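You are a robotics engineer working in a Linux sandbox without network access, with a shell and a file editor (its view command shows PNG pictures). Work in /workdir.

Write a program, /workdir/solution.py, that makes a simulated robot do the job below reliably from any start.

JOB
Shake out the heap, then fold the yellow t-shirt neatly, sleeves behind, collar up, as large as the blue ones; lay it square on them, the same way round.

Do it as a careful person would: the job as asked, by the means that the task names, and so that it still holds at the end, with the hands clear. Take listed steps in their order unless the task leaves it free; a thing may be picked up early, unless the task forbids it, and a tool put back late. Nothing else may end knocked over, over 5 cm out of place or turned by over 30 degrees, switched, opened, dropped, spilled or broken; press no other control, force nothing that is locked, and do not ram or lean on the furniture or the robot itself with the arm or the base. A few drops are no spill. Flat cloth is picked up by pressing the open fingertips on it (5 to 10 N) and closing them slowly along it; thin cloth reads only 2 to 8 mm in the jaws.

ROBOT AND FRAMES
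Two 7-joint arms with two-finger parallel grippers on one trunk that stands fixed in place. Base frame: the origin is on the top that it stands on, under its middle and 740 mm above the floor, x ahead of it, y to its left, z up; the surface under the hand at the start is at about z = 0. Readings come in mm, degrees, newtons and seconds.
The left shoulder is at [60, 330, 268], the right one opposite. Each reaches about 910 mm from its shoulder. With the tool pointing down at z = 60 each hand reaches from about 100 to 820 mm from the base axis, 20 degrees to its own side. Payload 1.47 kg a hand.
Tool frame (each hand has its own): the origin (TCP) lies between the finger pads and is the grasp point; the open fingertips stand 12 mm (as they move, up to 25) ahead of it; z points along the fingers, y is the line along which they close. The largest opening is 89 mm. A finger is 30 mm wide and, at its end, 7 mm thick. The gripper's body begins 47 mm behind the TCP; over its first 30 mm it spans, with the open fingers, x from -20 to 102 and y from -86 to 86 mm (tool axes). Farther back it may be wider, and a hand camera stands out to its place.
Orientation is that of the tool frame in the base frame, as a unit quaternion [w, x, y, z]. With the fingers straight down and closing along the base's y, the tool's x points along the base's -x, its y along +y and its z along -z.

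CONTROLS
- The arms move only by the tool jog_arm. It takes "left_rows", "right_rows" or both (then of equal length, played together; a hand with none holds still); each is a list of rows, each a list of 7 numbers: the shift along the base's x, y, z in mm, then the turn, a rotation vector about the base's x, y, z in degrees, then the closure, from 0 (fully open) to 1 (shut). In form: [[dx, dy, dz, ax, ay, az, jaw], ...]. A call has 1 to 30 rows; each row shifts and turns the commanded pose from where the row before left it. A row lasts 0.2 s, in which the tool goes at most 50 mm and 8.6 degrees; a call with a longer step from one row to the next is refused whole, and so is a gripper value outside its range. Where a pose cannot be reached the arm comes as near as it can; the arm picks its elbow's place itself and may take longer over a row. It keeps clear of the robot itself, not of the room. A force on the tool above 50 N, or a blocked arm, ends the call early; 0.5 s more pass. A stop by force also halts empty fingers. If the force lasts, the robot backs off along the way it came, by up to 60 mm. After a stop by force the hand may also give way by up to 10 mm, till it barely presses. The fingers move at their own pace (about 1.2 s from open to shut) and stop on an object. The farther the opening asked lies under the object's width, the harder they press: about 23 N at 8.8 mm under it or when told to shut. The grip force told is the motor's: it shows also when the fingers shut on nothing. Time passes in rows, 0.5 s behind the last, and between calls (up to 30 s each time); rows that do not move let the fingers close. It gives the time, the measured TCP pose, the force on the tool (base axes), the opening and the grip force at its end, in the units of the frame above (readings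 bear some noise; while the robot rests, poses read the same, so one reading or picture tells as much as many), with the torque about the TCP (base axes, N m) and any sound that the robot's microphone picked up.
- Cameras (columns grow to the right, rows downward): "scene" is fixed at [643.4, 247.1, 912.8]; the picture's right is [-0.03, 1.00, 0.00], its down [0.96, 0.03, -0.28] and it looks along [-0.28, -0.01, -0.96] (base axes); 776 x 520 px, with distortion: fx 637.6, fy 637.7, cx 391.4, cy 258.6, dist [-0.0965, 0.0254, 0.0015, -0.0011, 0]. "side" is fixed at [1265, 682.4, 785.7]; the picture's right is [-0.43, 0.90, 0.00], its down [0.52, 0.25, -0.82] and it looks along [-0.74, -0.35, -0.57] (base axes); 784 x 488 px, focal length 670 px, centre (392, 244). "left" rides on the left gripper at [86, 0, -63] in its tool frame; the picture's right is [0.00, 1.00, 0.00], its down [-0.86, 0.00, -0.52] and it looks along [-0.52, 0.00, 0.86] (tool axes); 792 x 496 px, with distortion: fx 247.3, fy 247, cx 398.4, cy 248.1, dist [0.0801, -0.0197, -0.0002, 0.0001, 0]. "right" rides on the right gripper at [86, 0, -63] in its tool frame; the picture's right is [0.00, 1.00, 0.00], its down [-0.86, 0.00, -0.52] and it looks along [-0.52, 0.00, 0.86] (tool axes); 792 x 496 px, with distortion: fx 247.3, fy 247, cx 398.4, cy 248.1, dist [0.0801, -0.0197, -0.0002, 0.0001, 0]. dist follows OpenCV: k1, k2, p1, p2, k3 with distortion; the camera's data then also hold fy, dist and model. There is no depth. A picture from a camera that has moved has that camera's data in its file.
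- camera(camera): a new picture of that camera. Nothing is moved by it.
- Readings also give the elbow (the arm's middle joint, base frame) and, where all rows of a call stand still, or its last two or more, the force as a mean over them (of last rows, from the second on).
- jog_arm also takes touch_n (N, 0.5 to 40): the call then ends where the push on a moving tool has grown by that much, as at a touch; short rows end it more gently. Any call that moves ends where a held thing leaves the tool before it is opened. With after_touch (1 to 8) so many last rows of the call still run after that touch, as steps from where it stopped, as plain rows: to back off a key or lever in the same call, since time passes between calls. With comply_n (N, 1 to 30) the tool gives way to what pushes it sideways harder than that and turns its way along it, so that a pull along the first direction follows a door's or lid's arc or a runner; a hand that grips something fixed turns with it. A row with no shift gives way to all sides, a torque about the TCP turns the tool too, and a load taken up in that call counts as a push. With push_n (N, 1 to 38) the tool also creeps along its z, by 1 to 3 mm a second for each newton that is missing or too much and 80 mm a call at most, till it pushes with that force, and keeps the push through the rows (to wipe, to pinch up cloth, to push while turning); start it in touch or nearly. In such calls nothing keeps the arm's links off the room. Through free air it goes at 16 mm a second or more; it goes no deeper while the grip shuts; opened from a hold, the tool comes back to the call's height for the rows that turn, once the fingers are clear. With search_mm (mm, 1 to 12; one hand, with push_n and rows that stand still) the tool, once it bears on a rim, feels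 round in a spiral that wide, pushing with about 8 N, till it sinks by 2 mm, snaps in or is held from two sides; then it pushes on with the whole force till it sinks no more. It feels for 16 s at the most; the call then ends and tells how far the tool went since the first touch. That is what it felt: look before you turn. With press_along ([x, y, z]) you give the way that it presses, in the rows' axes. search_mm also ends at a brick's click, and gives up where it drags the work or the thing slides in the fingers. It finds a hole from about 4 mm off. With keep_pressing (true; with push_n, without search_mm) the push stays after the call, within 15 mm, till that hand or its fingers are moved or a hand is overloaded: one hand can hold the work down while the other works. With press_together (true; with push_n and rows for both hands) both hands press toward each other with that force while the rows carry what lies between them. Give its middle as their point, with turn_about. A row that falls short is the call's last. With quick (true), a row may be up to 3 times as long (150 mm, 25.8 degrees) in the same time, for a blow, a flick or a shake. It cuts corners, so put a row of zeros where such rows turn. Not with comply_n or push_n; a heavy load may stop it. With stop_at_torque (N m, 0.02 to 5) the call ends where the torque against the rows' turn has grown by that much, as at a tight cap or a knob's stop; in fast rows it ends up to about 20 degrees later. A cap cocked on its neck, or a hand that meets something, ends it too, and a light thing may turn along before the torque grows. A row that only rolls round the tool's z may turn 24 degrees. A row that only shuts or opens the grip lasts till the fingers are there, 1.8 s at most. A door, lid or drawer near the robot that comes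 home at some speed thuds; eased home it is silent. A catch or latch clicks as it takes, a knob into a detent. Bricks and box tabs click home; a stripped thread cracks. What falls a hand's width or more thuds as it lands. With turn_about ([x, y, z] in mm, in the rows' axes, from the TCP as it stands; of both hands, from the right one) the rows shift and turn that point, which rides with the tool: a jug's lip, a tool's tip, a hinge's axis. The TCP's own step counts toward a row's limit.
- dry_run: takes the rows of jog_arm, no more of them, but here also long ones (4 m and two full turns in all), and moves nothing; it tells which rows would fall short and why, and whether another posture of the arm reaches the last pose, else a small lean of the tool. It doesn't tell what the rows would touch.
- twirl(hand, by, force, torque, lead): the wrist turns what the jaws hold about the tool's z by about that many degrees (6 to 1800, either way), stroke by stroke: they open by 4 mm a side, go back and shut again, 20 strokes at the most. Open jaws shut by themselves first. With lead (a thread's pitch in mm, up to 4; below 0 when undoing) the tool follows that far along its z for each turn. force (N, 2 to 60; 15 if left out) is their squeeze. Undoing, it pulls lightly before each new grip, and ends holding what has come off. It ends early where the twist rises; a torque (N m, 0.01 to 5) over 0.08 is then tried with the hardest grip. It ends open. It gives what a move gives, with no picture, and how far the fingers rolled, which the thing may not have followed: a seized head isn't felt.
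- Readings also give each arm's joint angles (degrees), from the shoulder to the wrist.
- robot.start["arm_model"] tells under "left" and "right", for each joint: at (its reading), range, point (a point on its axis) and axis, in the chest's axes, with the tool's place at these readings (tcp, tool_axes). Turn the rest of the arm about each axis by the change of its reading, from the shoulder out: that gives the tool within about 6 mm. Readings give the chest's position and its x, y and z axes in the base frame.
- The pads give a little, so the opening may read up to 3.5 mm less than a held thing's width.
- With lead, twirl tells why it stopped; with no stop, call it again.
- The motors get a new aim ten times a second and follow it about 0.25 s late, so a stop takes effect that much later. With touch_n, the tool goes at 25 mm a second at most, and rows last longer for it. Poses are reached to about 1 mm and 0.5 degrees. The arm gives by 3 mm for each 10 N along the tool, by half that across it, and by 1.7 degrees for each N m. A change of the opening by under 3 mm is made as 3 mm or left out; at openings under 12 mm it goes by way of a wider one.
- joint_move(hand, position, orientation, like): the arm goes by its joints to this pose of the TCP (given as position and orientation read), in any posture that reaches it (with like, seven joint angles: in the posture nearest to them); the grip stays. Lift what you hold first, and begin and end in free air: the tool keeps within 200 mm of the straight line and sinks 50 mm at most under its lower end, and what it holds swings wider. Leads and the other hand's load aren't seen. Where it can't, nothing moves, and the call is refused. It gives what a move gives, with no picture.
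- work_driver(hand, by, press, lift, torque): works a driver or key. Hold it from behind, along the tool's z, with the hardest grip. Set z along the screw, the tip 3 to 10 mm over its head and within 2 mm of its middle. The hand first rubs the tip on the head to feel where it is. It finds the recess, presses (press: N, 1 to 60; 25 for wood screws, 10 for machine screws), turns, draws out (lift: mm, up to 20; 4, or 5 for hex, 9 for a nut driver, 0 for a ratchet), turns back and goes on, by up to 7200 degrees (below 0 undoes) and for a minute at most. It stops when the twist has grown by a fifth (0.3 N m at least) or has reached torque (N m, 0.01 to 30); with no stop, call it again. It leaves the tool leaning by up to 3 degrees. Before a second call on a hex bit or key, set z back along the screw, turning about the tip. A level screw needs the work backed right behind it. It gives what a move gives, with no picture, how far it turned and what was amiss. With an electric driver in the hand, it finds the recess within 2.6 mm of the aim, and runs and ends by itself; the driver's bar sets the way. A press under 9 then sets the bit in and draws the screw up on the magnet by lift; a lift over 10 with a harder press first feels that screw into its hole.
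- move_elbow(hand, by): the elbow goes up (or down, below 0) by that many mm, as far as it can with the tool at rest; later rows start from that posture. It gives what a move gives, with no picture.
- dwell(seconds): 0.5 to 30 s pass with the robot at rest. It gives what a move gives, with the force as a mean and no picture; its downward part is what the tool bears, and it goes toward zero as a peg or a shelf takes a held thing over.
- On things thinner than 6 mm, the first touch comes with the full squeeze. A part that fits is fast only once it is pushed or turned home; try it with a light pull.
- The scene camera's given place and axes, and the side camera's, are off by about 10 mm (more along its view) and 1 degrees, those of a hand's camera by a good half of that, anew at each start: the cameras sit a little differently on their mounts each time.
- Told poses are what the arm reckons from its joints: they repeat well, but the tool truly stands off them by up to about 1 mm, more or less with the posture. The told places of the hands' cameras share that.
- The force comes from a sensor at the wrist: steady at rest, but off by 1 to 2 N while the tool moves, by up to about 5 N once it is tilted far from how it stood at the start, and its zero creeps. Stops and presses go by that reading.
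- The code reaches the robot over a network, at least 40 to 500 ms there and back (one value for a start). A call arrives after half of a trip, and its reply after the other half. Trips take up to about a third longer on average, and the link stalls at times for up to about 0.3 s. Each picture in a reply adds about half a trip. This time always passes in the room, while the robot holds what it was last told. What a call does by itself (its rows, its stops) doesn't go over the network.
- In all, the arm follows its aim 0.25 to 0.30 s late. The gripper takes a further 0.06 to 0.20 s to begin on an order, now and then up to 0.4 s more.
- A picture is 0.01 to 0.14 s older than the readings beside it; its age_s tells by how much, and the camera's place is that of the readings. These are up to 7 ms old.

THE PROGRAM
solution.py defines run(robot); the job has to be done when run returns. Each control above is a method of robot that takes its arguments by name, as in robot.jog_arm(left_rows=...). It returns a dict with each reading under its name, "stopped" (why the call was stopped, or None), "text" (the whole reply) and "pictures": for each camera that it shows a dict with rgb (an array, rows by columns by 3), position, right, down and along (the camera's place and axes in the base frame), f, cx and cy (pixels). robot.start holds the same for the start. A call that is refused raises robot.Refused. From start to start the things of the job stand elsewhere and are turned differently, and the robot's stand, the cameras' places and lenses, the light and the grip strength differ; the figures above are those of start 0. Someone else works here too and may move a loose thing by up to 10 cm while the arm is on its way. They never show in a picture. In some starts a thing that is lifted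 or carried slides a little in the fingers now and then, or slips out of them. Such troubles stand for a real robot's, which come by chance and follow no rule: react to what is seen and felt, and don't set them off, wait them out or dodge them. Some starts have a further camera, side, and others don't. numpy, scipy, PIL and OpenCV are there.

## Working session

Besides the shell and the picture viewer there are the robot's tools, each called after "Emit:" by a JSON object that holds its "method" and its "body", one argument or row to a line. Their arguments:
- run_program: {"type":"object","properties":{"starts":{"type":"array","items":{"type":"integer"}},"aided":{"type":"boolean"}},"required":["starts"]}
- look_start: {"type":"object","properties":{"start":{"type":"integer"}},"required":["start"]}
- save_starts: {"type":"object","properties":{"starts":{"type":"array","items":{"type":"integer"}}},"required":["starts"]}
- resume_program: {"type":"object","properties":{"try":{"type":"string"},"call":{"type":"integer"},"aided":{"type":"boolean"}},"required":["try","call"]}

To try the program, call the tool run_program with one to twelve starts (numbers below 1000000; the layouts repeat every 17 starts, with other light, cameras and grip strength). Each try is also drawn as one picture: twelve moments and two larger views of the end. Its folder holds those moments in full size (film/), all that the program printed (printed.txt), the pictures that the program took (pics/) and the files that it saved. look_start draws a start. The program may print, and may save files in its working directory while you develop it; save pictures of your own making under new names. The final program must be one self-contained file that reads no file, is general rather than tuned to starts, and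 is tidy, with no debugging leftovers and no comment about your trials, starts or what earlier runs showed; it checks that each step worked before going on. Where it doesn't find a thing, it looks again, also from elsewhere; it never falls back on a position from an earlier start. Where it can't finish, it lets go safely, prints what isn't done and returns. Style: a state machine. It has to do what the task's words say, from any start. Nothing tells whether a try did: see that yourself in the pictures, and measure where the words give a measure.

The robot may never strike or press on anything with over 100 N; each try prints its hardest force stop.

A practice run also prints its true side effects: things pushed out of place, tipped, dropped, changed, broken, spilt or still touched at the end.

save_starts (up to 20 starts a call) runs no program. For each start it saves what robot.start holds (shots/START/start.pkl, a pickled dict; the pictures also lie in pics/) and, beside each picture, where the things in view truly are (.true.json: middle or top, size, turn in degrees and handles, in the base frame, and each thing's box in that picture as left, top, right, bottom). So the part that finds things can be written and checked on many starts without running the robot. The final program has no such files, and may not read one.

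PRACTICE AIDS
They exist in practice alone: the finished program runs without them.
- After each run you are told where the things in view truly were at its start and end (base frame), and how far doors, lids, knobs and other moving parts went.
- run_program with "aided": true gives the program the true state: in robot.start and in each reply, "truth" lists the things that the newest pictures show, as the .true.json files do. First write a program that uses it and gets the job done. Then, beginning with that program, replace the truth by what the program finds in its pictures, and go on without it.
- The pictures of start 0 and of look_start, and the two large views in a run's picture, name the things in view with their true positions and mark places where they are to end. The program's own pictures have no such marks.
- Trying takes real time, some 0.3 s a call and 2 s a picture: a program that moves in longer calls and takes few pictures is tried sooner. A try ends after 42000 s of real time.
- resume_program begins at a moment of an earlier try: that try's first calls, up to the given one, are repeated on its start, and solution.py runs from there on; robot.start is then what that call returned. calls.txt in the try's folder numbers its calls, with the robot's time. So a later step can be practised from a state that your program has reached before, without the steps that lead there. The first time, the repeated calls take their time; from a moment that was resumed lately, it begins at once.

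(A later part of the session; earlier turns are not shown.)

View /tmp/m.jpg

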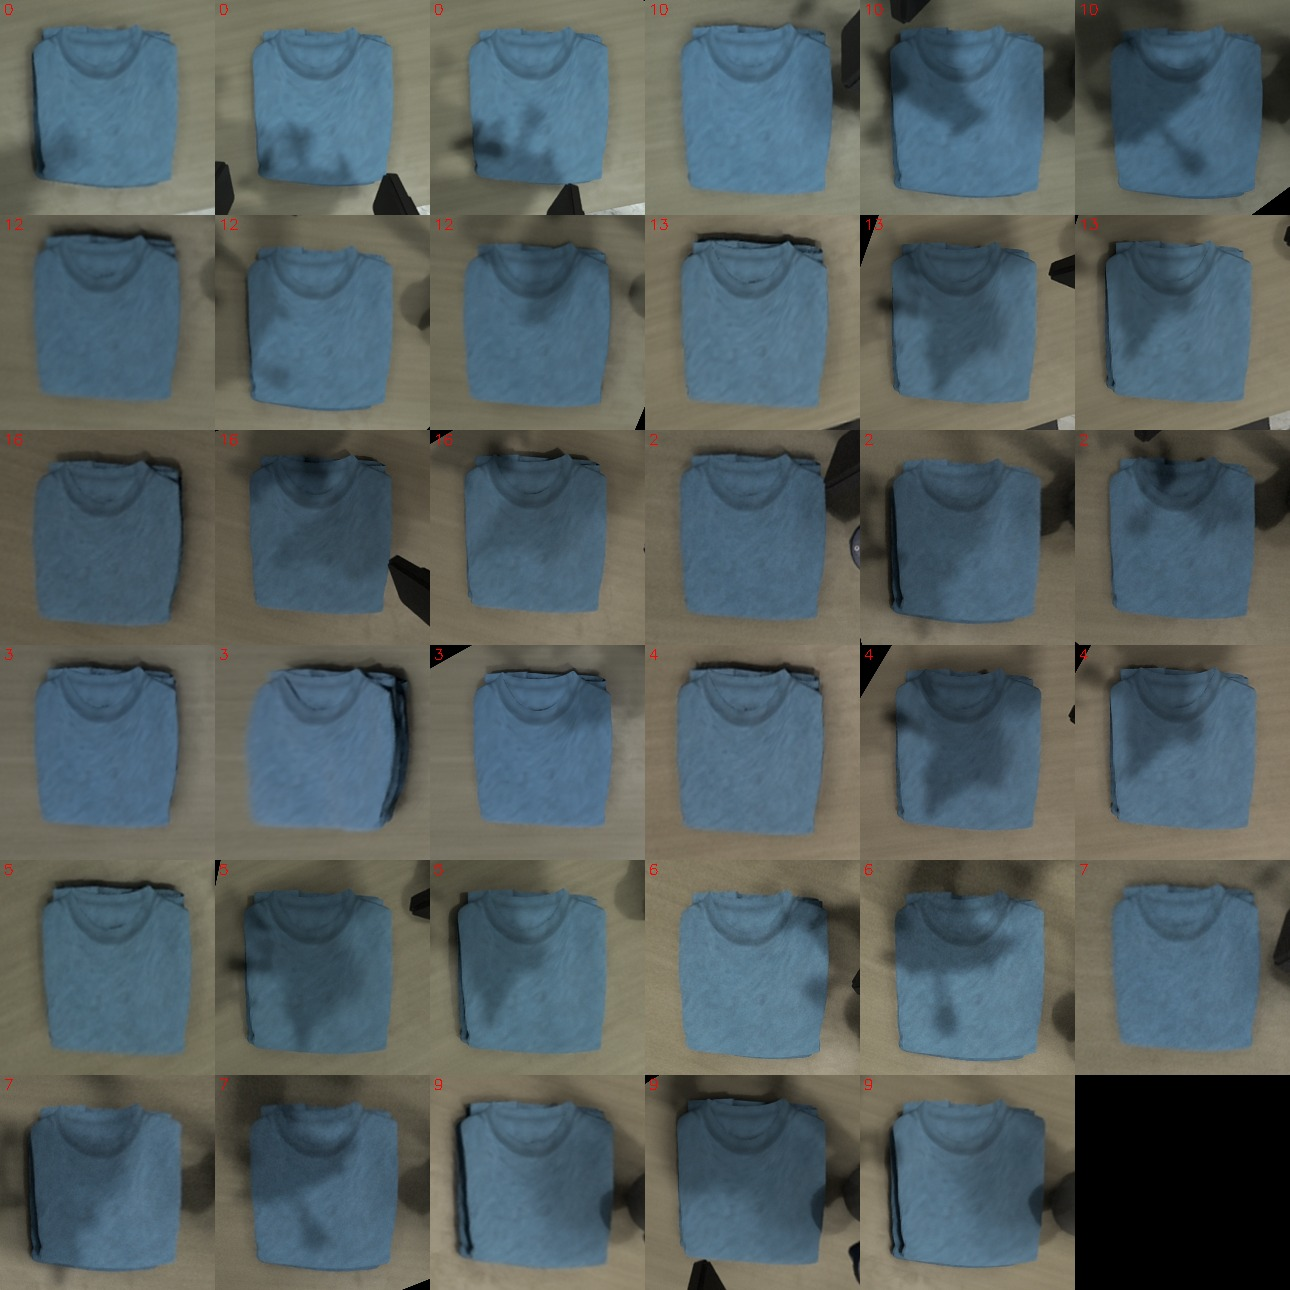

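```bash
cd /workdir; cp -r src /tmp/src_old; python - <<'E'
import re
def edit(f,*pairs):
    s=open(f).read()
    for a,b in pairs:
        assert s.count(a)==1,(f,a,s.count(a)); s=s.replace(a,b)
    open(f,'w').write(s)
edit('src/a_geom.py',('''class View:
''','''class Frame:
    """Level axes of a shirt: up points to its collar, side to the right of that. May stand for many at once."""

    def __init__(self, origin, angle):
        self.origin, self.angle = np.asarray(origin, float) * [1, 1, 0], angle
        self.up, self.side = heading(angle), heading(angle - 90)

    def __getitem__(self, index):
        return Frame(self.origin[index], self.angle[index])

    def at(self, local):
        """The places of points given as (side, up)."""
        local = np.asarray(local, float)
        origin = self.origin if local.ndim == 1 else self.origin[..., None, :]
        return origin + local @ np.stack([self.side, self.up], -2)

    def local(self, points):
        offset = points - self.origin
        return np.stack([(offset * self.side).sum(-1), (offset * self.up).sum(-1)], -1)


class Box(Frame):
    """A folded shirt or a pile of them, with its origin in the middle; the size is width and length."""

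    def __init__(self, origin, angle, size, height=0.0):
        super().__init__(origin, angle)
        self.size, self.height = np.array(size, float), height

    def outside(self, points):
        beyond = np.abs(self.local(points)) - self.size / 2
        return norm(np.maximum(beyond, 0)) + np.minimum(beyond.max(-1), 0)

    def corners(self, margin=0.0):
        return self.at(CORNERS * (self.size / 2 + margin))


class View:
'''),('''UP = np.array([0.0, 0.0, 1.0])
''','''UP = np.array([0.0, 0.0, 1.0])
CORNERS = np.array([(-1, -1), (1, -1), (1, 1), (-1, 1)])
'''))
edit('src/b_arm.py',('''# Spheres round the gripper and its camera, in tool axes.
TOOL_SPHERES = np.array([(0, 0, -130, 52), (0, 0, -85, 48), (0, 52, -48, 30), (0, -52, -48, 30),
                         (86, 0, -63, 24), (-45, 0, -90, 25), (0, 0, -10, 22)], float)
''','''# A hand's place is that of its shut fingertips, this far ahead of the TCP.
TIP = 25.0
# Spheres round the gripper and its camera, in tool axes from the fingertips.
TOOL_SPHERES = np.array([(0, 0, -155, 52), (0, 0, -110, 48), (0, 52, -73, 30), (0, -52, -73, 30),
                         (86, 0, -88, 24), (-45, 0, -115, 25), (0, 0, -35, 22)], float)
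'''),('SHELF_DEPTH, SHELF_HEIGHT = 300.0, 678.0','SHELF_DEPTH, SHELF_HEIGHT, SHELF_MARGIN = 300.0, 678.0, 30.0'),
('''        self.tcp = np.array(model["tcp"]) + chest
        self.tool = Rotation.from_matrix(np.array(model["tool_axes"]).T).as_matrix()
''','''        self.tool = Rotation.from_matrix(np.array(model["tool_axes"]).T).as_matrix()
        self.tip = np.array(model["tcp"]) + chest + TIP * self.tool[:, 2]
'''),('self.tcp + TOOL_SPHERES','self.tip + TOOL_SPHERES'),('return turns[:, 6] @ self.tcp +','return turns[:, 6] @ self.tip +'),
('tcp = turns[:, 6] @ self.tcp + shifts','tip = turns[:, 6] @ self.tip + shifts'),('levers = tcp[:, None]','levers = tip[:, None]'),('position - tcp,','position - tip,'),
('position - 247 * frame','position - 272 * frame'),
('gap = np.minimum.reduce([shelf, bracket, fan,','gap = np.minimum.reduce([shelf - SHELF_MARGIN, bracket - SHELF_MARGIN / 2, fan,'),
('the TCP staying above floor','the hand staying above floor'),
('''        least = min(self.clearance(hand, ends, others).min() - 3, 22)
''','''        at_ends = self.clearance(hand, ends, others)
'''),
('''        def free(a, b):
            q = (a[:, None] + np.linspace(0, 1, 22)[:, None] * (b - a)[:, None]).reshape(-1, 7)
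            ok = (self.clearance(hand, q, others) > least) & (arm.pose(q)[0][:, 2] > floor)
''','''        def roomy(q):
            """Only near a tight start or goal may the arm be as tight as there."""
            least = (at_ends - 3 + 25 * np.abs(q[:, None] - ends).max(2)).min(1)
            return self.clearance(hand, q, others) > np.minimum(least, 22)

        def free(a, b):
            q = (a[:, None] + np.linspace(0, 1, 22)[:, None] * (b - a)[:, None]).reshape(-1, 7)
            ok = roomy(q) & (arm.pose(q)[0][:, 2] > floor)
'''),('via = via[self.clearance(hand, via, others) > least]','via = via[roomy(via)]'))
edit('src/c_body.py',('''def fingertip(opening):
    """How far the fingertips stand ahead of the TCP at this opening."""
    return np.sqrt(55.0 ** 2 - (opening / 2 - 8.2) ** 2) - 29.7


''',''),('WIDEST = 89.0\n\n\n','WIDEST = 89.0\n\n\n'),
('''        return np.array(self.now[hand + "_position"], float), Rotation.from_quat([x, y, z, w]).as_matrix()
''','''        frame = Rotation.from_quat([x, y, z, w]).as_matrix()
        return self.now[hand + "_position"] + TIP * frame[:, 2], frame
'''),('position=path[-1].tolist(),','position=(path[-1] - TIP * frames[-1, :, 2]).tolist(),'),
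('''        shifts = {hand: poses[hand][0] - self.poses[hand][0] for hand in poses}
''','''        shifts = {hand: place - self.poses[hand][0] - TIP * (frame - self.poses[hand][1])[:, 2]
                  for hand, (place, frame) in poses.items()}
'''),
('''    def by(self, shift, speed=240.0, opening=None, least=1):
        return self.to({hand: (p + shift, frame) for hand, (p, frame) in self.poses.items()}, speed, opening, least)
''','''    def by(self, shift, speed=240.0, opening=None, least=1):
        """Shift all hands alike, or each by its own shift."""
        shifts = shift if isinstance(shift, dict) else dict.fromkeys(self.poses, shift)
        return self.to({hand: (p + shifts[hand], frame) for hand, (p, frame) in self.poses.items()}, speed, opening, least)
'''))
s=open('src/d_sight.py').read()
a=s.index('class Pile:'); b=s.index('class Outline:'); s=s[:a]+s[b:]
s=s.replace('CAMERA_PLACE = np.array([86.0, 0.0, -63.0])','CAMERA_PLACE = np.array([86.0, 0.0, -63.0 - TIP])')
s=s.replace('np.array([(0, side * y, z, r) for','np.array([(0, side * y, z - TIP, r) for').replace('[(0, 0, -85, 44)]','[(0, 0, -110, 44)]')
s=s.replace('''    def features(self):''','''    def extent(self, start, direction):
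        """How far the patch reaches from a point in a direction."""
        steps = np.arange(0, 400.0)
        return np.max(steps[self.inside(start + steps[:, None] * direction) > 0], initial=0)

    def box(self, eye=None, height=0.0):
        """The rectangle along the patch's four edges. An eye beyond an edge also sees the flank under it."""
        angle = cv2.minAreaRect(self.rim[:, :2].astype(np.float32))[2]
        for _ in range(3):
            frame, edges, slopes = Frame(self.centre, angle), [], []
            for outward in heading(angle + np.array([-90.0, 0, 90, 180])):
                out, along = (self.rim - frame.origin) @ outward, (self.rim - frame.origin) @ np.cross(UP, outward)
                on_edge = (out > 0) & (np.abs(along - (along.max() + along.min()) / 2) < 0.36 * np.ptp(along))
                edges.append(np.percentile(out[on_edge], 60))
                slopes.append(np.polyfit(along[on_edge], out[on_edge], 1)[0])
                if eye is not None:
                    edges[-1] -= max((eye - frame.origin) @ outward - edges[-1], 0) * height / eye[2]
            angle -= np.degrees(np.median(slopes))
        right, top, left, bottom = edges
        return Box(frame.at([(right - left) / 2, (top - bottom) / 2]), frame.angle, [right + left, top + bottom], height)

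    def features(self):''')
s+='''

# The right half of the flat shirt's outline, from the middle of the hem.
HEM, ARMPIT, CUFF, SLEEVE_TIP = (170, 0), (170, 265), (206, 260), (262, 340)
SHOULDER_TIP, NECK_SIDE, NAPE = (149, 427), (54, 473), (0, 462)
LENGTH = NECK_SIDE[1]


def pattern(folds=None):
    """Points round the flat shirt. Folds tell for each side (1, -1) that is folded in how far out the fold lies."""
    halves = []
    for side in (1, -1):
        corners = [HEM, ARMPIT, CUFF, SLEEVE_TIP, SHOULDER_TIP]
        if folds and side in folds:
            corners = [(folds[side], 0), (folds[side], np.interp(folds[side], *zip(NECK_SIDE, SHOULDER_TIP)))]
        corners = np.array([(0, 0), *corners, NECK_SIDE, NAPE]) * [side, 1]
        halves += [np.linspace(a, b, int(norm(b - a) / 15) + 1, endpoint=False) for a, b in zip(corners, corners[1:])]
    return np.concatenate(halves)


def fit_pattern(outline, points, angles):
    """The frame in which the pattern's points lie best on the outline, with how far inside each then lies."""
    def depths(pose):
        return outline.inside(Frame([pose[0], pose[1], 0], pose[2] / 3).at(points))

    fits = []
    for angle in angles:
        pose = np.r_[(outline.centre - 240 * heading(angle))[:2], 3 * angle]
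        for scale in (25, 6):
            fit = least_squares(depths, pose, loss="cauchy", f_scale=scale, max_nfev=25,
                                jac=lambda p: np.stack([depths(p + d) - depths(p - d) for d in np.eye(3)], 1) / 2)
            pose = fit.x
        fits.append((fit.cost, pose))
    pose = min(fits, key=lambda fit: fit[0])[1]
    return Frame([pose[0], pose[1], 0], pose[2] / 3), depths(pose)


def find_collar(views, frame, neck, height, play=24):
    """Look for the dark band of the front neckline under a point of the frame. Gives its contrast and its shift."""
    arc = np.radians(np.arange(-60, 61, 6.0))
    normal = np.stack([np.sin(arc), -np.cos(arc)], 1)
    shifts = np.stack(np.meshgrid(*[np.arange(-play, play + 1, 2.0)] * 2), -1).reshape(-1, 2)
    best = (0.0, np.zeros(2))
    for view in views:
        probes = frame.at(neck + 70 * normal[::4]) + height * UP
        pixels = view.project(probes)
        if not (unhidden(view.position, probes, view.blinds).all() and view.holds(pixels).all()):
            continue
        shade = np.log(cv2.GaussianBlur(view.rgb.mean(2, dtype=np.float32), (0, 0), 1.1) + 5)
        for radius in (50, 58, 66):
            rings = [neck + [0, radius - 64] + shifts[:, None] + (radius + d) * normal for d in (-11, 0, 11)]
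            inner, band, outer = (cv2.remap(shade, view.project(frame.at(ring) + height * UP), None, cv2.INTER_LINEAR)
                                  for ring in rings)
            contrast = np.clip(np.minimum(inner, outer) - band, -0.1, 0.12).mean(1)
            best = max(best, (contrast.max(), shifts[contrast.argmax()]), key=lambda found: found[0])
    return best
'''
s=s.replace('''            seen &= ((pixels > 2) & (pixels < np.array(view.rgb.shape[1::-1]) - 3)).all(-1)
''','''            seen &= view.holds(pixels)
''')
open('src/d_sight.py','w').write(s)
edit('src/a_geom.py',('''    def rays(self, pixels):
        flat = cv2.undistortPoints(np.asarray(pixels, float).reshape(-1, 1, 2), self.lens, self.dist)[:, 0]
        return unit(np.c_[flat, np.ones(len(flat))] @ self.axes)

    def on_plane(self, pixels, z):
        rays = self.rays(pixels)
        return self.position + rays * ((z - self.position[2]) / np.minimum(rays[:, 2], -1e-3))[:, None]
''','''    def holds(self, pixels):
        return ((pixels > 2) & (pixels < np.array(self.rgb.shape[1::-1]) - 3)).all(-1)
'''))
E
cat > /tmp/ed.py <<'E'
def edit(f,*pairs):
    s=open('/workdir/'+f).read()
    for a,b in pairs:
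        assert s.count(a)==1,(f,a,s.count(a)); s=s.replace(a,b)
    open('/workdir/'+f,'w').write(s)
E
cp /tmp/ed.py dev/ed.py
cd dev; OMP_NUM_THREADS=1 python - <<'E'
from piles import *
for i,v,t,al in pile_views():
    room=Room(*ROOMS[i]); ch=Chart(np.array(t['centre'])*[1,1,0]+30,330,[v],room,37.); o=Outline(ch,largest_patch(ch.merged(blueness)>0)); b=o.box(v.position,37.)
    sc=[]
    for k in range(4):
        f=Box(b.origin,b.angle+90*k,b.size[::1-2*(k%2)]); c,sh=find_collar([v],f,np.array([0,f.size[1]/2]),40); sc.append((c,sh,f))
    sc.sort(key=lambda s:-s[0]); c,sh,f=sc[0]; T=Frame(t['centre'],t['yaw']+90)
    print(i,T.local(f.origin),'%.1f'%wrap(f.angle-T.angle),f.size,'%.3f %.3f'%(c,sc[1][0]),sh,'fill %.2f out %.0f'%(o.area/f.size.prod(),f.outside(o.rim).max()))
E
```

```text
0 [-2.9  0.3] -2.3 [201.1 221.7] 0.114 0.024 [-10.  -2.] fill 0.98 out 4
0 [ 0.5 -0.3] -2.3 [194.6 215. ] 0.112 0.033 [-12.   0.] fill 0.97 out 5
0 [1.6 1.2] -2.1 [194.1 214. ] 0.112 0.040 [-10.   0.] fill 0.97 out 4
10 [ 5. -4.] 0.6 [207.7 234.1] 0.110 0.027 [-6. -8.] fill 0.94 out 5
10 [ 0.4 -7.9] -0.9 [215.2 233.1] 0.117 0.028 [-12.  -6.] fill 0.97 out 6
10 [ 4.4 -8. ] -2.5 [212.5 234.1] 0.116 0.033 [-18.  -6.] fill 0.96 out 7
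12 [-2.3  4.4] -2.8 [203.1 223.3] 0.090 0.020 [-10.  -4.] fill 0.99 out 8
12 [-4.1 -8.7] -3.1 [201.9 223.8] 0.114 0.027 [-10.   0.] fill 0.97 out 5
12 [-3.3 -3.8] -2.9 [202.8 223.2] 0.096 0.032 [-8. -4.] fill 0.97 out 4
13 [ 1.4 -5.8] -3.1 [202.7 218.7] 0.096 0.020 [-12.   0.] fill 1.02 out 12
13 [-5.4 -1.1] -3.0 [200.9 218.5] 0.107 0.014 [-12.  -4.] fill 0.98 out 5
13 [-6.5  0.7] -2.9 [202.3 219. ] 0.116 0.033 [-10.  -4.] fill 0.98 out 4
16 [-7.2 -7.2] -2.8 [193.1 225.7] 0.091 0.026 [-2. -8.] fill 1.03 out 14
16 [-3.6  3.9] -2.7 [197.3 216.4] 0.033 0.032 [-10.  -2.] fill 0.97 out 4
16 [-3.4  5. ] -2.7 [196.6 215.7] 0.108 0.022 [-12.  -4.] fill 0.98 out 4
2 [-0.8  0.1] -3.0 [202.6 225.8] 0.107 0.023 [-12.  -6.] fill 0.97 out 5
2 [-1.5 -5.8] -3.4 [206.5 223.6] 0.110 0.024 [-16.   0.] fill 0.98 out 6
2 [-0.7 -1. ] -3.2 [201.8 220.2] 0.050 0.025 [-14.  -4.] fill 0.98 out 4
3 [-6.4  6.2] -2.2 [194.  219.7] 0.095 0.026 [-4. -4.] fill 1.01 out 8
3 [-11.1   1.7] -2.7 [192.  217.7] 0.055 0.022 [ 4. -2.] fill 1.14 out 33
3 [6.2 4.1] -2.0 [193.7 213. ] 0.107 0.027 [-8. -4.] fill 0.97 out 3
4 [-5.7 -1.3] -3.2 [200.6 219.9] 0.095 0.027 [-10.  -2.] fill 1.01 out 10
4 [0.4 3.6] -3.0 [201.4 219. ] 0.110 0.021 [-12.  -4.] fill 0.98 out 4
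4 [-0.3  5.5] -3.0 [202.7 220.2] 0.108 0.024 [-12.  -4.] fill 0.98 out 4
5 [12.6 -7.5] -1.4 [205.1 224.5] 0.096 0.018 [-12.  -2.] fill 1.01 out 10
5 [-6.2 -6.6] -1.9 [205.1 224.2] 0.107 0.018 [-12.  -4.] fill 0.98 out 4
5 [-7.7 -6.1] -1.9 [206.6 224.2] 0.114 0.034 [-10.  -6.] fill 0.98 out 3
6 [  0.1 -10.7] -2.7 [207.3 227.7] 0.113 0.027 [-10.  -4.] fill 0.96 out 5
6 [  2.5 -12.5] -2.7 [206.8 230.8] 0.109 0.015 [-14.  -4.] fill 0.97 out 6
7 [ 4.2 -1. ] -2.0 [204.5 227.4] 0.096 0.019 [-10.  -6.] fill 0.97 out 4
7 [-2.3 -8.2] -1.9 [210.5 227.3] 0.103 0.022 [-18.  -2.] fill 0.98 out 5
7 [ 1.7 -6.9] -2.6 [205.6 229.1] 0.113 0.040 [-10.  -4.] fill 0.97 out 7
9 [ 1.8 -3.8] -2.8 [205.7 226.4] 0.106 0.019 [-16.  -4.] fill 1.03 out 14
9 [-1.8  1.5] -3.0 [205.2 225.9] 0.116 0.017 [-14.  -6.] fill 0.98 out 4
9 [ 1.9 -2.9] -2.5 [209.  228.3] 0.116 0.021 [-12.  -4.] fill 0.99 out 7
```

```bash
cd /workdir; python - <<'E'
import sys; sys.path.insert(0,'dev')
from ed import edit
edit('src/c_body.py',('''            except self.robot.Refused as refusal:
                if not splits:
                    raise Trouble(f"the {hand} arm may not go there: {refusal}")
''','''            except self.robot.Refused:
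                if not splits:
                    Rows(self, [hand]).to({hand: (path[-1], frames[-1])}).play()
                    return
'''))
s=open('src/e_moves.py').read()
head=s[s.index('class Reach:'):s.index('class Grip:')]
mid=s[s.index('    def aside(self'):s.index('    # ---- pinching and carrying')]
head=head.replace('LEVELS = np.array([25, 160, 300, 440, 580, 720])','LEVELS = np.array([5, 140, 280, 420, 560, 700])')
mid=mid.replace('self.rng.uniform(190, 330, (250, 1))','self.rng.uniform(170, 310, (250, 1))').replace('30 * (places[:, 2] < 200)','30 * (places[:, 2] < 175)')
open('src/e_moves.py','w').write('''

# ---------------------------------------------------------------- moving the hands

PINCH_OPENING, PINCH_FORCE = 42.0, 7.0
INSET = PINCH_OPENING + 7   # how far inside an edge the inner finger is set
HOVER = 105.0


'''+head+'''class Grip:
    """A pinch near an edge: the point under the inner finger, which stays where it is, and the way out to the edge."""

    def __init__(self, held, outward, play=10.0, height=8.0):
        self.held, self.outward, self.play = at_height(held, height), unit(at_height(outward, 0)), play
        self.middle = self.held + self.outward * PINCH_OPENING / 2

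    def yaws(self, base):
        """The two yaws of the tool that close the jaws across the edge, the easier first."""
        radial = bearing(self.held - base)
        turn = wrap(2 * (bearing(self.outward) + 90 - radial)) / 2
        return [radial + turn, radial + turn - np.copysign(180, turn)]

    def keys(self, yaw):
        return [Key(self.middle + UP * HOVER, yaw, 12, 35, self.play + 10), Key(self.middle, yaw, 0, 30, self.play)]


class Handler:
    """Moves the hands about, looks with them, pinches cloth and lets it go."""

    def __init__(self, body, room):
        self.body, self.room = body, room
        self.planner = Planner(body.arms, room)
        self.rng = self.planner.rng
        self.reach = {hand: Reach(self.planner, hand) for hand in HANDS}
        self.bases = {hand: arm.base for hand, arm in body.arms.items()}
        self.posts = [(np.zeros(3), 46.0)] + [(base, 52.0) for base in self.bases.values()]

    def free(self, points):
        """How far the points lie from the walls, the table's edges, the robot's feet and the pile."""
        gaps = [norm((points - post)[..., :2]) - radius - 12 for post, radius in self.posts]
        return np.minimum.reduce(gaps + [self.room.on_table(points), self.room.pile.outside(points)])

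    def pair_cost(self, left, right):
        """How hard it is for the two hands to be at these points at once, without the arms crossing."""
        shares = np.linspace(0.3, 1, 4)[:, None]
        arms = [self.bases[hand][:2] + shares * (points - self.bases[hand])[..., None, :2]
                for hand, points in zip(HANDS, (left, right))]
        gap = norm(arms[0][..., :, None, :] - arms[1][..., None, :, :])
        gap[..., -1, -1] += 60
        return (self.reach["left"].cost(left) + self.reach["right"].cost(right)
                + (np.maximum(190 - gap.min((-1, -2)), 0) / 25) ** 2)

    # ---- going about with empty hands

    def steps(self, goals):
        """Joint moves that bring the hands to these postures in turn; where they block each other, one steps aside."""
        body, planner = self.body, self.planner

        def orders():
            yield list(goals.items())
            yield list(goals.items())[::-1]
            for hand in HANDS * 3:
                busy = np.linspace(body.posture(other(hand)), goals[other(hand)], 5)
                refuge = self.aside(hand, busy, False)
                if refuge is not None:
                    yield [(hand, refuge), (other(hand), goals[other(hand)]), (hand, goals[hand])]

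        for order in orders():
            stands = {hand: body.posture(hand) for hand in HANDS}
            steps = []
            for hand, goal in order:
                if np.abs(goal - stands[hand]).max() < 0.02:
                    continue
                others = body.arms[other(hand)].spheres(stands[other(hand)][None])[0]
                clear = planner.clearance(hand, goal[None], others)[0] > 8
                route = planner.route(hand, stands[hand], goal, others, HOVER) if clear else None
                if route is None:
                    break
                steps += [(hand, posture) for posture in route]
                stands[hand] = goal
            else:
                return steps
        raise Trouble("there is no free way for the arms")

    def travel(self, goals):
        """Bring empty hands to these postures, planning anew where an arm comes out otherwise than asked."""
        goals = {**{hand: self.body.posture(hand) for hand in HANDS}, **goals}
        for _ in range(4):
            for hand, posture in self.steps(goals):
                self.body.swing(hand, posture)
                arrived = posture is goals[hand] or np.array_equal(posture, goals[hand])
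                if arrived:
                    goals[hand] = self.body.posture(hand)
                if np.abs(self.body.posture(hand) - posture).max() > 0.2:
                    break
            else:
                return
        raise Trouble("the arms do not take the postures asked")

'''+mid+'''    # ---- pinching and carrying

    def plan(self, keys):
        """Courses along the keys of one hand or both, or None."""
        for order in [list(keys), list(keys)[::-1]][:len(keys)]:
            courses, others = {}, self.planner.columns[other(order[0])]
            if len(keys) == 2:
                others = np.array([np.r_[others[:GRIPPER], key.position + TOOL_SPHERES[:, :3] @ key.frame().T]
                                   for key in keys[order[1]]])
            for hand in order:
                courses[hand] = self.planner.shape(hand, keys[hand], others=others)
                if not courses[hand].ok:
                    break
                others = self.body.arms[hand].spheres(courses[hand].postures)
            else:
                return courses
            if len(courses) == 1:
                return None
        return None

    def pinch(self, courses, grips):
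        """Go to the courses' first key, come down to the second and pinch the cloth up."""
        goals = {hand: course.postures[0] for hand, course in courses.items()}
        if len(courses) == 1:
            (hand, course), = courses.items()
            goals = {other(hand): self.aside(other(hand), course.postures), **goals}
            if goals[other(hand)] is None:
                raise Trouble("there is no place for the idle arm")
        self.travel(goals)
        for hand, course in courses.items():
            posture = self.body.posture(hand)[None]
            if self.planner.roll(hand, posture, course.positions[None], course.frames[None])[0][0] > 12:
                raise Trouble(f"the {hand} arm cannot do the move from the posture it took")
        down = poses(courses, 1)
        near = {hand: (place + 35 * UP, frame) for hand, (place, frame) in down.items()}
        Rows(self.body, courses).to(near, 150, PINCH_OPENING, 4).to(down, 90).play()
        inward = {hand: frame[:, 1] * (frame[:, 1] @ (grips[hand].held - place)) * 0.85 for hand, (place, frame) in down.items()}
        (Rows(self.body, courses).rest(2).by(inward, opening=0.0, least=5)
         .play(push_n=PINCH_FORCE, press_along=[0, 0, -1]))
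        self.check_hold(courses)

    def check_hold(self, hands):
        for hand in hands:
            if self.body.width(hand) < 1.0:
                raise Trouble(f"the {hand} hand holds no cloth")

    def let_go(self, courses):
        """Open a little, stroke the pinched cloth flat on the way to the last key but one, and leave by the last."""
        gap = max(self.body.width(hand) for hand in courses) + 24
        (Rows(self.body, courses).by(0.6 * UP, opening=gap, least=2).by(0.4 * UP)
         .to(poses(courses, -2), 120).to(poses(courses, -1), 250).by(10 * UP, opening=WIDEST).play())

    def let_go_anywhere(self):
        """After a trouble: lower what hangs from the hands, open them and rise clear of the table."""
        body = self.body
        busy = [hand for hand in HANDS if body.opening[hand] < WIDEST - 5 or body.pose(hand)[0][2] < HOVER - 15]
        if not busy:
            return
        for lowering in (True, False):
            places = {hand: body.pose(hand)[0] for hand in busy}
            shifts = {hand: self.vertical(hand, HOVER + 25 - z if (z > HOVER + 25) == lowering else 0.0)
                      for hand, (_, _, z) in places.items()}
            if lowering:
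                Rows(body, busy).by(shifts).by(3 * UP, opening=60.0, least=4).play()
            else:
                Rows(body, busy).by(shifts, 150).by(3 * UP, opening=WIDEST, least=2).play()

    def vertical(self, hand, wanted):
        """As much of a shift straight up or down as the arm has room for."""
        place, frame = self.body.pose(hand)
        posture, others = self.body.posture(hand)[None], self.body.spheres(other(hand))
        allowed = max(self.planner.strain(hand, posture, 0, others)[0] + 2, 12)
        shares = np.linspace(0, 1, 6)
        positions = place + shares[:, None, None] * np.array([0 * UP, wanted * UP])
        worst = self.planner.roll(hand, np.repeat(posture, 6, 0), positions, np.tile(frame, (6, 2, 1, 1)), others)[0]
        return np.max(shares[worst < allowed], initial=0) * wanted * UP


def poses(courses, index):
    return {hand: course.pose(index) for hand, course in courses.items()}
''')
open('src/f_plans.py','w').write('''

# ---------------------------------------------------------------- planning the folds, the way to the pile and the layings

FLAP_ROLL = 4.0       # a fold comes out this much short of the line that the cloth is mirrored about
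STROKE = 45.0         # how far the fingers stroke on after letting go
SHOULDER_GRIP = 76.0  # how far from the middle the shoulders are taken for the last fold
CORNER_INSET = INSET + 16
TRAIL = 185.0         # a folded shirt drawn by a corner follows like a trailer of this length


def fold_path(held, target):
    """The arc from held points to their targets, as low as lets the cloth peel off the table without dragging."""
    shares = np.array([0.12, 0.3, 0.5, 0.7, 0.88, 1.0])[:, None]
    heights = np.array([0.35, 0.68, 0.8, 0.68, 0.35, 0.0])[:, None]
    radius = np.maximum(norm((target - held)[..., :2]) / 2, 28)
    return held[..., None, :] + shares * (target - held)[..., None, :] + heights * radius[..., None, None] * UP


def fold_keys(grip, target, yaw):
    """Pinch, carry over to the target with the fingers leaning back toward the fold, stroke on and leave."""
    ahead = unit((target - grip.held) * [1, 1, 0])
    back = bearing(-ahead)
    keys = [Key(place, yaw, 8, 35, 15, (lean, back))
            for place, lean in zip(fold_path(grip.held, target), (0, 0, 6, 14, 22, 26))]
    return grip.keys(yaw) + keys + [Key(target + STROKE * ahead + 3 * UP, yaw, 8, 35, 15, (26, back)),
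                                    Key(target + STROKE * ahead + HOVER * UP, yaw, 25, 35, 25, (10, back))]


def side_fold(frame, side, fold, hem=HEM[0], sleeve=(245, 325)):
    """Held points and targets for folding a side in along a line, given where its hem and its sleeve reach to."""
    held = np.array([(hem - INSET, 32), (sleeve[0] - INSET, sleeve[1])], float)
    targets = np.c_[2 * (fold + FLAP_ROLL) - held[:, 0], held[:, 1]]
    return frame.at(held * [side, 1]) + 8 * UP, frame.at(targets * [side, 1]) + 16 * UP


def half_fold(frame, length, shoulder=463):
    """Held points and targets for bringing the shoulders over onto the hem, so that the result is this long."""
    held = np.array([(SHOULDER_GRIP, shoulder - INSET), (-SHOULDER_GRIP, shoulder - INSET)], float)
    targets = np.c_[held[:, 0], 2 * (LENGTH - length + 2 * FLAP_ROLL) - held[:, 1] - 2 * 0]
    return frame.at(held) + 10 * UP, frame.at(targets) + 24 * UP


class Tow:
    """The ways in which one hand can draw the folded shirt by one corner onto the pile, grown backward from there."""
    STEP, CELL, SECTOR = 35.0, 28.0, 8.0
    BENDS = np.array([0, 1 / 600, -1 / 600, 1 / 280, -1 / 280, 1 / 170, -1 / 170])

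    def __init__(self, handler, hand, corner, size):
        self.handler, self.hand, self.corner, self.size = handler, hand, corner, size
        self.lead = norm(size / 2) - CORNER_INSET
        self.skew = bearing(corner * size) - 90
        pile = handler.room.pile
        angle = np.array([pile.angle + self.skew])
        tail, cost = pile.origin + (self.lead - TRAIL) * heading(angle), np.array([2.0 * (corner[1] > 0)])
        self.costs = np.full((80, 80, int(360 / self.SECTOR)), 40.0)
        layers, first = [(tail, angle, cost, np.array([-1]))], 0
        for depth in range(40):
            parent = np.repeat(np.arange(len(angle)), len(self.BENDS))
            bend = np.tile(self.BENDS, len(angle))
            turn = np.degrees(bend * self.STEP)
            tail, angle = tail[parent] - self.STEP * heading(angle[parent] - turn / 2), angle[parent] - turn
            cost = cost[parent] + 0.08 + (200 * bend) ** 2 * (0.3 + 1.5 * 0.75 ** depth) + self.hardship(tail, angle)
            cells = np.ravel_multi_index(self.cells(tail, angle), self.costs.shape)
            order = np.argsort(cost)
            keep = order[np.unique(cells[order], return_index=True)[1]]
            keep = keep[cost[keep] < self.costs.flat[cells[keep]]]
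            if not len(keep):
                break
            self.costs.flat[cells[keep]] = cost[keep]
            tail, angle, cost = tail[keep], angle[keep], cost[keep]
            layers.append((tail, angle, cost, first + parent[keep]))
            first += len(layers[-2][0])
        self.tails, self.angles, self.totals, self.parents = (np.concatenate(part) for part in zip(*layers))
        self.costs = ndi.minimum_filter(self.costs, 2, mode="wrap")

    def cells(self, tails, angles):
        x, y = np.clip(tails[:, :2] / self.CELL + 40, 0, 79).astype(int).T
        return x, y, (angles // self.SECTOR).astype(int) % self.costs.shape[2]

    def hardship(self, tails, angles):
        """Corners may brush the robot's feet, but the shirt must stay on the table and the hand within reach."""
        handler = self.handler
        shirt = Box(tails + (TRAIL - self.lead) * heading(angles), angles - self.skew, self.size)
        brush = sum((np.maximum(radius + 10 - shirt.outside(post), 0) / 45) ** 4 for post, radius in handler.posts)
        overhang = np.maximum(5 - handler.room.on_table(shirt.corners()), 0).max(1) / 25
        return brush + overhang ** 2 + (handler.reach[self.hand].cost(tails + TRAIL * heading(angles) + 50 * UP) / 9) ** 2

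    def tail(self, shirt):
        angle = shirt.angle + self.skew
        return shirt.origin + (self.lead - TRAIL) * heading(angle), angle

    def cost(self, shirts):
        return self.costs[self.cells(*self.tail(shirts))]

    def way(self, shirt):
        """The best way from where the shirt lies: its cost, and the hand's places and headings along it."""
        tail, angle = self.tail(shirt)
        misses = norm(self.tails - tail) ** 2 + norm(self.tails - tail + TRAIL * (heading(self.angles) - heading(angle))) ** 2
        totals = self.totals + misses / 400
        chain = [totals.argmin()]
        while self.parents[chain[-1]] >= 0:
            chain.append(self.parents[chain[-1]])
        angles = np.degrees(np.unwrap(np.radians(np.r_[angle, self.angles[chain]])))[1:]
        return totals.min(), self.tails[chain] + TRAIL * heading(angles), angles


def tow_keys(grip, places, angles, yaw, pile):
    """Pinch the corner, draw it along low, raise it ahead of the pile and set it down there."""
    turned = yaw + angles - angles[0] + wrap(angles[0] - bearing(grip.outward))
    heights = np.interp(ndi.minimum_filter1d(pile.outside(places), 3), [30, 150], [pile.height + 30, 30])
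    heights[-1] = pile.height + 18
    chosen = np.arange(len(places) - 1, 0, -2)[::-1] if len(places) > 1 else [0]
    keys = [Key(at_height(places[i], heights[i]), turned[i], 22, 35, 22) for i in chosen]
    end, ahead = at_height(places[-1], heights[-1]), heading(angles[-1])
    return (grip.keys(yaw) + [Key(grip.held + 18 * UP, yaw, 10, 35, 15)] + keys
            + [Key(end + 0.6 * STROKE * ahead + 12 * UP, turned[-1], 22, 35, 22),
               Key(end + 0.6 * STROKE * ahead + HOVER * UP, turned[-1], 25, 35, 25)])


class Spots:
    """Places all over the table for laying the shirt out. The grips end at a spot's origin, the cloth trails up."""

    def __init__(self, handler, tows, size):
        self.handler, room = handler, handler.room
        u, v, angle = np.meshgrid(np.arange(room.end - TABLE_LENGTH, room.end, 30.0),
                                  np.arange(room.wall - TABLE_DEPTH, room.wall, 30.0), np.arange(0, 360, 12.0))
        frames = Frame(u.reshape(-1, 1) * room.axes[0] + v.reshape(-1, 1) * room.axes[1], angle.ravel())
        usable = handler.free(frames.at([(0, 0), (0, 150), (0, 300)])).min(1) > 30
        self.frames = frames = frames[usable]
        cramped = (np.maximum(25 - handler.free(frames.at(pattern()[::3])), 0) / 14) ** 2
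        folds = [side_fold(frames, side, size[0] / 2) for side in (1, -1)] + [half_fold(frames, size[1])]
        folded = Frame(frames.at([0, size[1] / 2]), frames.angle + 180)
        costs = np.full(u.size, 60.0)
        costs[usable] = np.minimum(cramped.max(1) + sum(self.fold_cost(*fold).min(0) for fold in folds)
                                   + np.min([tow.cost(folded) for tow in tows], 0), 60)
        nearby = ndi.uniform_filter(costs.reshape(u.shape), 3, mode=["nearest", "nearest", "wrap"])
        self.folding = (costs + nearby.ravel())[usable] / 2   # how hard the rest of the job is from each spot
        self.best = frames[self.folding.argmin()]

    def fold_cost(self, held, targets):
        """With the left hand at the first point, and with it at the second."""
        a, b = (np.stack([held[..., k, :], (held + targets)[..., k, :] / 2, targets[..., k, :]], -2) for k in (0, 1))
        return np.array([self.handler.pair_cost(a, b).max(-1), self.handler.pair_cost(b, a).max(-1)])

    def holding(self, points):
        """How hard it is to take two points of the laid cloth: with the left hand at the first, and at the second."""
        places = self.frames.at(points) + 8 * UP
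        return self.fold_cost(places, places)

    def layings(self, grips, span, hang, width, liking):
        """Ways to lift the cloth by its grips and lay it out by drawing it along, the best first: cost and keys.
        Liking gives more cost for each spot, by the side (1, -1) of it at which the left hand ends."""
        handler, frames = self.handler, self.frames
        footprint = np.stack(np.meshgrid(np.linspace(-width, width, 4) / 2, np.linspace(-20, hang, 5)), -1).reshape(-1, 2)
        cramped = (np.maximum(30 - handler.free(frames.at(footprint)), 0) ** 2).mean(1) / 60
        starts = frames.at([(-span / 2, hang + 40), (span / 2, hang + 40)])
        cramped += (np.maximum(60 - handler.room.from_walls(starts), 0) ** 2).sum(1) / 300
        options = []
        for side in (1, -1)[:len(grips)]:
            base = cramped + liking(side)
            near = np.argsort(base)[:2500]
            spots = frames[near]
            offsets = {hand: side * span / 2 * (1 if hand == "left" else -1) for hand in grips}
            for share in (1.0, 0.8):
                shares = np.array([1, 0.7, 0.35, 0])
                heights = (10 + shares * share * (hang + 40))[:, None] * UP
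                paths = {hand: spots.at(np.c_[offset + 0 * shares, shares * (hang + 40)]) + heights
                         for hand, offset in offsets.items()}
                if len(grips) == 2:
                    cost = handler.pair_cost(paths["left"], paths["right"]).max(1)
                else:
                    cost = sum(handler.reach[hand].cost(path).max(1) for hand, path in paths.items())
                cost = cost + base[near] + 4 * (share < 1)
                options += [(cost[i], side, spots[i], {hand: path[i] for hand, path in paths.items()})
                            for i in np.argsort(cost)[:80]]
        tried = []
        for cost, side, spot, paths in sorted(options, key=lambda option: option[0]):
            path = np.concatenate(list(paths.values()))
            if all(norm(path - earlier).max() > 70 for earlier in tried):
                tried.append(path)
                yield cost, side, spot, self.lay_keys(grips, paths, -spot.up)

    def lay_keys(self, grips, paths, ahead):
        """Pinch, rise in two keys to the top of the path, come down it, stroke on and leave."""
        middle = np.mean([grip.held for grip in grips.values()], 0)
        top = np.mean([path[0] for path in paths.values()], 0)
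        pair = len(grips) == 2
        turn = 0.0
        if pair:
            turn = (wrap(bearing(paths["left"][0] - paths["right"][0]) - 90)
                    - wrap(bearing(grips["left"].held - grips["right"].held) - 90))
        keys = {}
        for hand, grip in grips.items():
            base, path = self.handler.bases[hand], paths[hand]
            radial = bearing(grip.held - base)
            last_radial = radial + wrap(bearing(path[-1] - base) - radial)
            yaw = grip.yaws(base)[0]
            if pair:
                # The pinched edge, which lies across the jaws, is to end pointing ahead.
                last_yaw = yaw + turn + wrap(bearing(ahead) - bearing(grip.outward) - turn).clip(-70, 70)
            else:
                last_yaw = last_radial + wrap(2 * (bearing(ahead) + 90 - last_radial)) / 2
            twist = (yaw - radial + last_yaw - last_radial) / 2
            if abs(twist) > 95:
                yaw, last_yaw = yaw - np.copysign(180, twist), last_yaw - np.copysign(180, twist)
            swing = 35 if pair else 70
            rise = []
            for share, height in ((0.1, 0.3), (0.55, 0.8)):
                out = spin(np.radians(share * turn) * UP) @ (grip.held - middle)
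                out = unit(out) * min(0.92 * norm(out), norm(path[0] - top))
                rise.append(Key(at_height(middle + share * (top - middle) + out, height * top[2]),
                                yaw + share * (last_yaw - yaw), 80 * height, 70 * height, swing + 15))
            down = [Key(place, last_yaw, roll, pitch, swing)
                    for place, roll, pitch in zip(path, (85, 75, 55, 28), (65, 55, 45, 35))]
            beyond = path[-1] + STROKE * ahead
            keys[hand] = grip.keys(yaw) + rise + down + [Key(beyond + 3 * UP, last_yaw, 28, 35, swing),
                                                         Key(beyond + HOVER * UP, last_yaw, 40, 40, swing)]
        return keys
''')
E
cat > dev/spots.py <<'E'
import sys; sys.path.insert(0,'/workdir/dev')
from lib import *
from mock0 import Kin
PILES={2:(-211,99,50),3:(-262,231,44),4:(-268,172,38),5:(-237,176,20),6:(-201,173,65),7:(-189,150,49),9:(-164,121,61),10:(-172,147,35),12:(-227,122,50),13:(-271,166,27),16:(-295,261,60),15:(-250,-420,45)}
def true_pile(i):
    k=Kin(i); b=[t for t in k.truth if 'blue' in t['name']]
    if b and i%17 not in(15,): return Box(b[0]['centre'],b[0]['yaw']+90,(205,226),41.)
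    x,y,a=PILES[i%17]; return Box([x,y,0],a,(205,226),41.)
def setup(i):
    k=Kin(i); room=k.room; room.pile=true_pile(i); h=Handler(Body(k),room); size=np.array([208.,234.])
    tows=[Tow(h,hand,c,size) for hand in HANDS for c in CORNERS]; return k,h,tows,Spots(h,tows,size),size
def canvas(room,h):
    im=np.full((440,440,3),255,'u1'); px=lambda p:np.stack([220-p[...,1]/4.6,240-p[...,0]/4.6],-1).astype('i4')
    c=np.array([(room.end-a)*room.axes[0]+(room.wall-b)*room.axes[1] for a,b in((0,0),(1430,0),(1430,810),(0,810))]); cv2.fillPoly(im,[px(c)],(190,215,225)); cv2.line(im,px(c[0]),px(c[1]),(0,0,0),3)
    for p,r in h.posts: cv2.circle(im,px(p),int(r/4.6),(60,60,60),-1)
    cv2.fillPoly(im,[px(room.pile.corners())],(200,140,60)); cv2.circle(im,px(room.pile.at([0,100])),4,(90,40,0),-1); return im,px
if __name__=='__main__':
    ims=[]
    for i in map(int,sys.argv[1:]):
        t=time.time(); k,h,tows,S,size=setup(i); im,px=canvas(h.room,h); f=S.best
        parts=[S.fold_cost(*x).min() for x in[side_fold(f,s,104) for s in(1,-1)]+[half_fold(f,234)]]
        cv2.polylines(im,[px(f.at(pattern()[:len(pattern())//2])),px(f.at(pattern()[len(pattern())//2:]))],False,(0,140,220),2)
        shirt=Frame(f.at([0,117]),f.angle+180); w=min(((*t_.way(shirt),t_) for t_ in tows),key=lambda w:w[0]); cv2.polylines(im,[px(w[1])],False,(0,0,255),1)
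        print(i,'t %.0f'%(time.time()-t),'best %.1f'%S.folding.min(),f.origin,f.angle,np.round(parts,1),'tow %.1f'%w[0],w[3].hand,w[3].corner,{int(a):int(S.folding[S.frames.angle==a].min()) for a in np.arange(0,360,12) if S.folding[S.frames.angle==a].min()<35},flush=True)
        cv2.putText(im,str(i),(5,20),0,.7,(0,0,0),2); ims.append(im)
    while len(ims)%3: ims.append(ims[0]*0)
    cv2.imwrite('/tmp/m.jpg',np.vstack([np.hstack(ims[i:i+3]) for i in range(0,len(ims),3)]))
E
cd dev; OMP_NUM_THREADS=1 python spots.py 0 1 8 2 5 16 9 14 15
```

```text
0 t 4 best 54.0 [263. 362.   0.] 348.0 [ 6.8 28.5  5.4] tow 5.8 right [-1 -1] {}
1 t 4 best 54.2 [517.6 234.8   0. ] 72.0 [ 2.6  0.9 40. ] tow 10.7 left [-1  1] {}
8 t 4 best 55.5 [496.4 213.5   0. ] 72.0 [ 2.   0.3 40. ] tow 12.4 left [-1  1] {}
2 t 4 best 26.3 [577.7 -19.1   0. ] 204.0 [0.2 0.4 2.8] tow 19.4 left [-1 -1] {120: 30, 132: 29, 144: 29, 156: 32, 168: 32, 180: 34, 192: 27, 204: 26, 216: 28}
5 t 4 best 36.8 [ 533.9 -145.     0. ] 144.0 [0.9 0.2 3.8] tow 20.1 left [-1 -1] {}
16 t 4 best 51.2 [ 555.1 -123.7    0. ] 144.0 [2.5 0.  2.3] tow 1445.0 left [-1 -1] {}
9 t 4 best 30.5 [589.  -16.3   0. ] 204.0 [0.2 0.5 2.8] tow 25.0 left [-1 -1] {108: 33, 120: 32, 132: 32, 144: 33, 192: 32, 204: 30, 216: 30}
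14 t 4 best 49.1 [ 102.5 -236.9    0. ] 48.0 [ 3.2 27.   5.2] tow 7.0 right [-1 -1] {}
15 t 4 best 60.0 [ -69.3 -581.2   -0. ] 84.0 [45.  45.3 80.1] tow 125.2 right [-1 -1] {}
```

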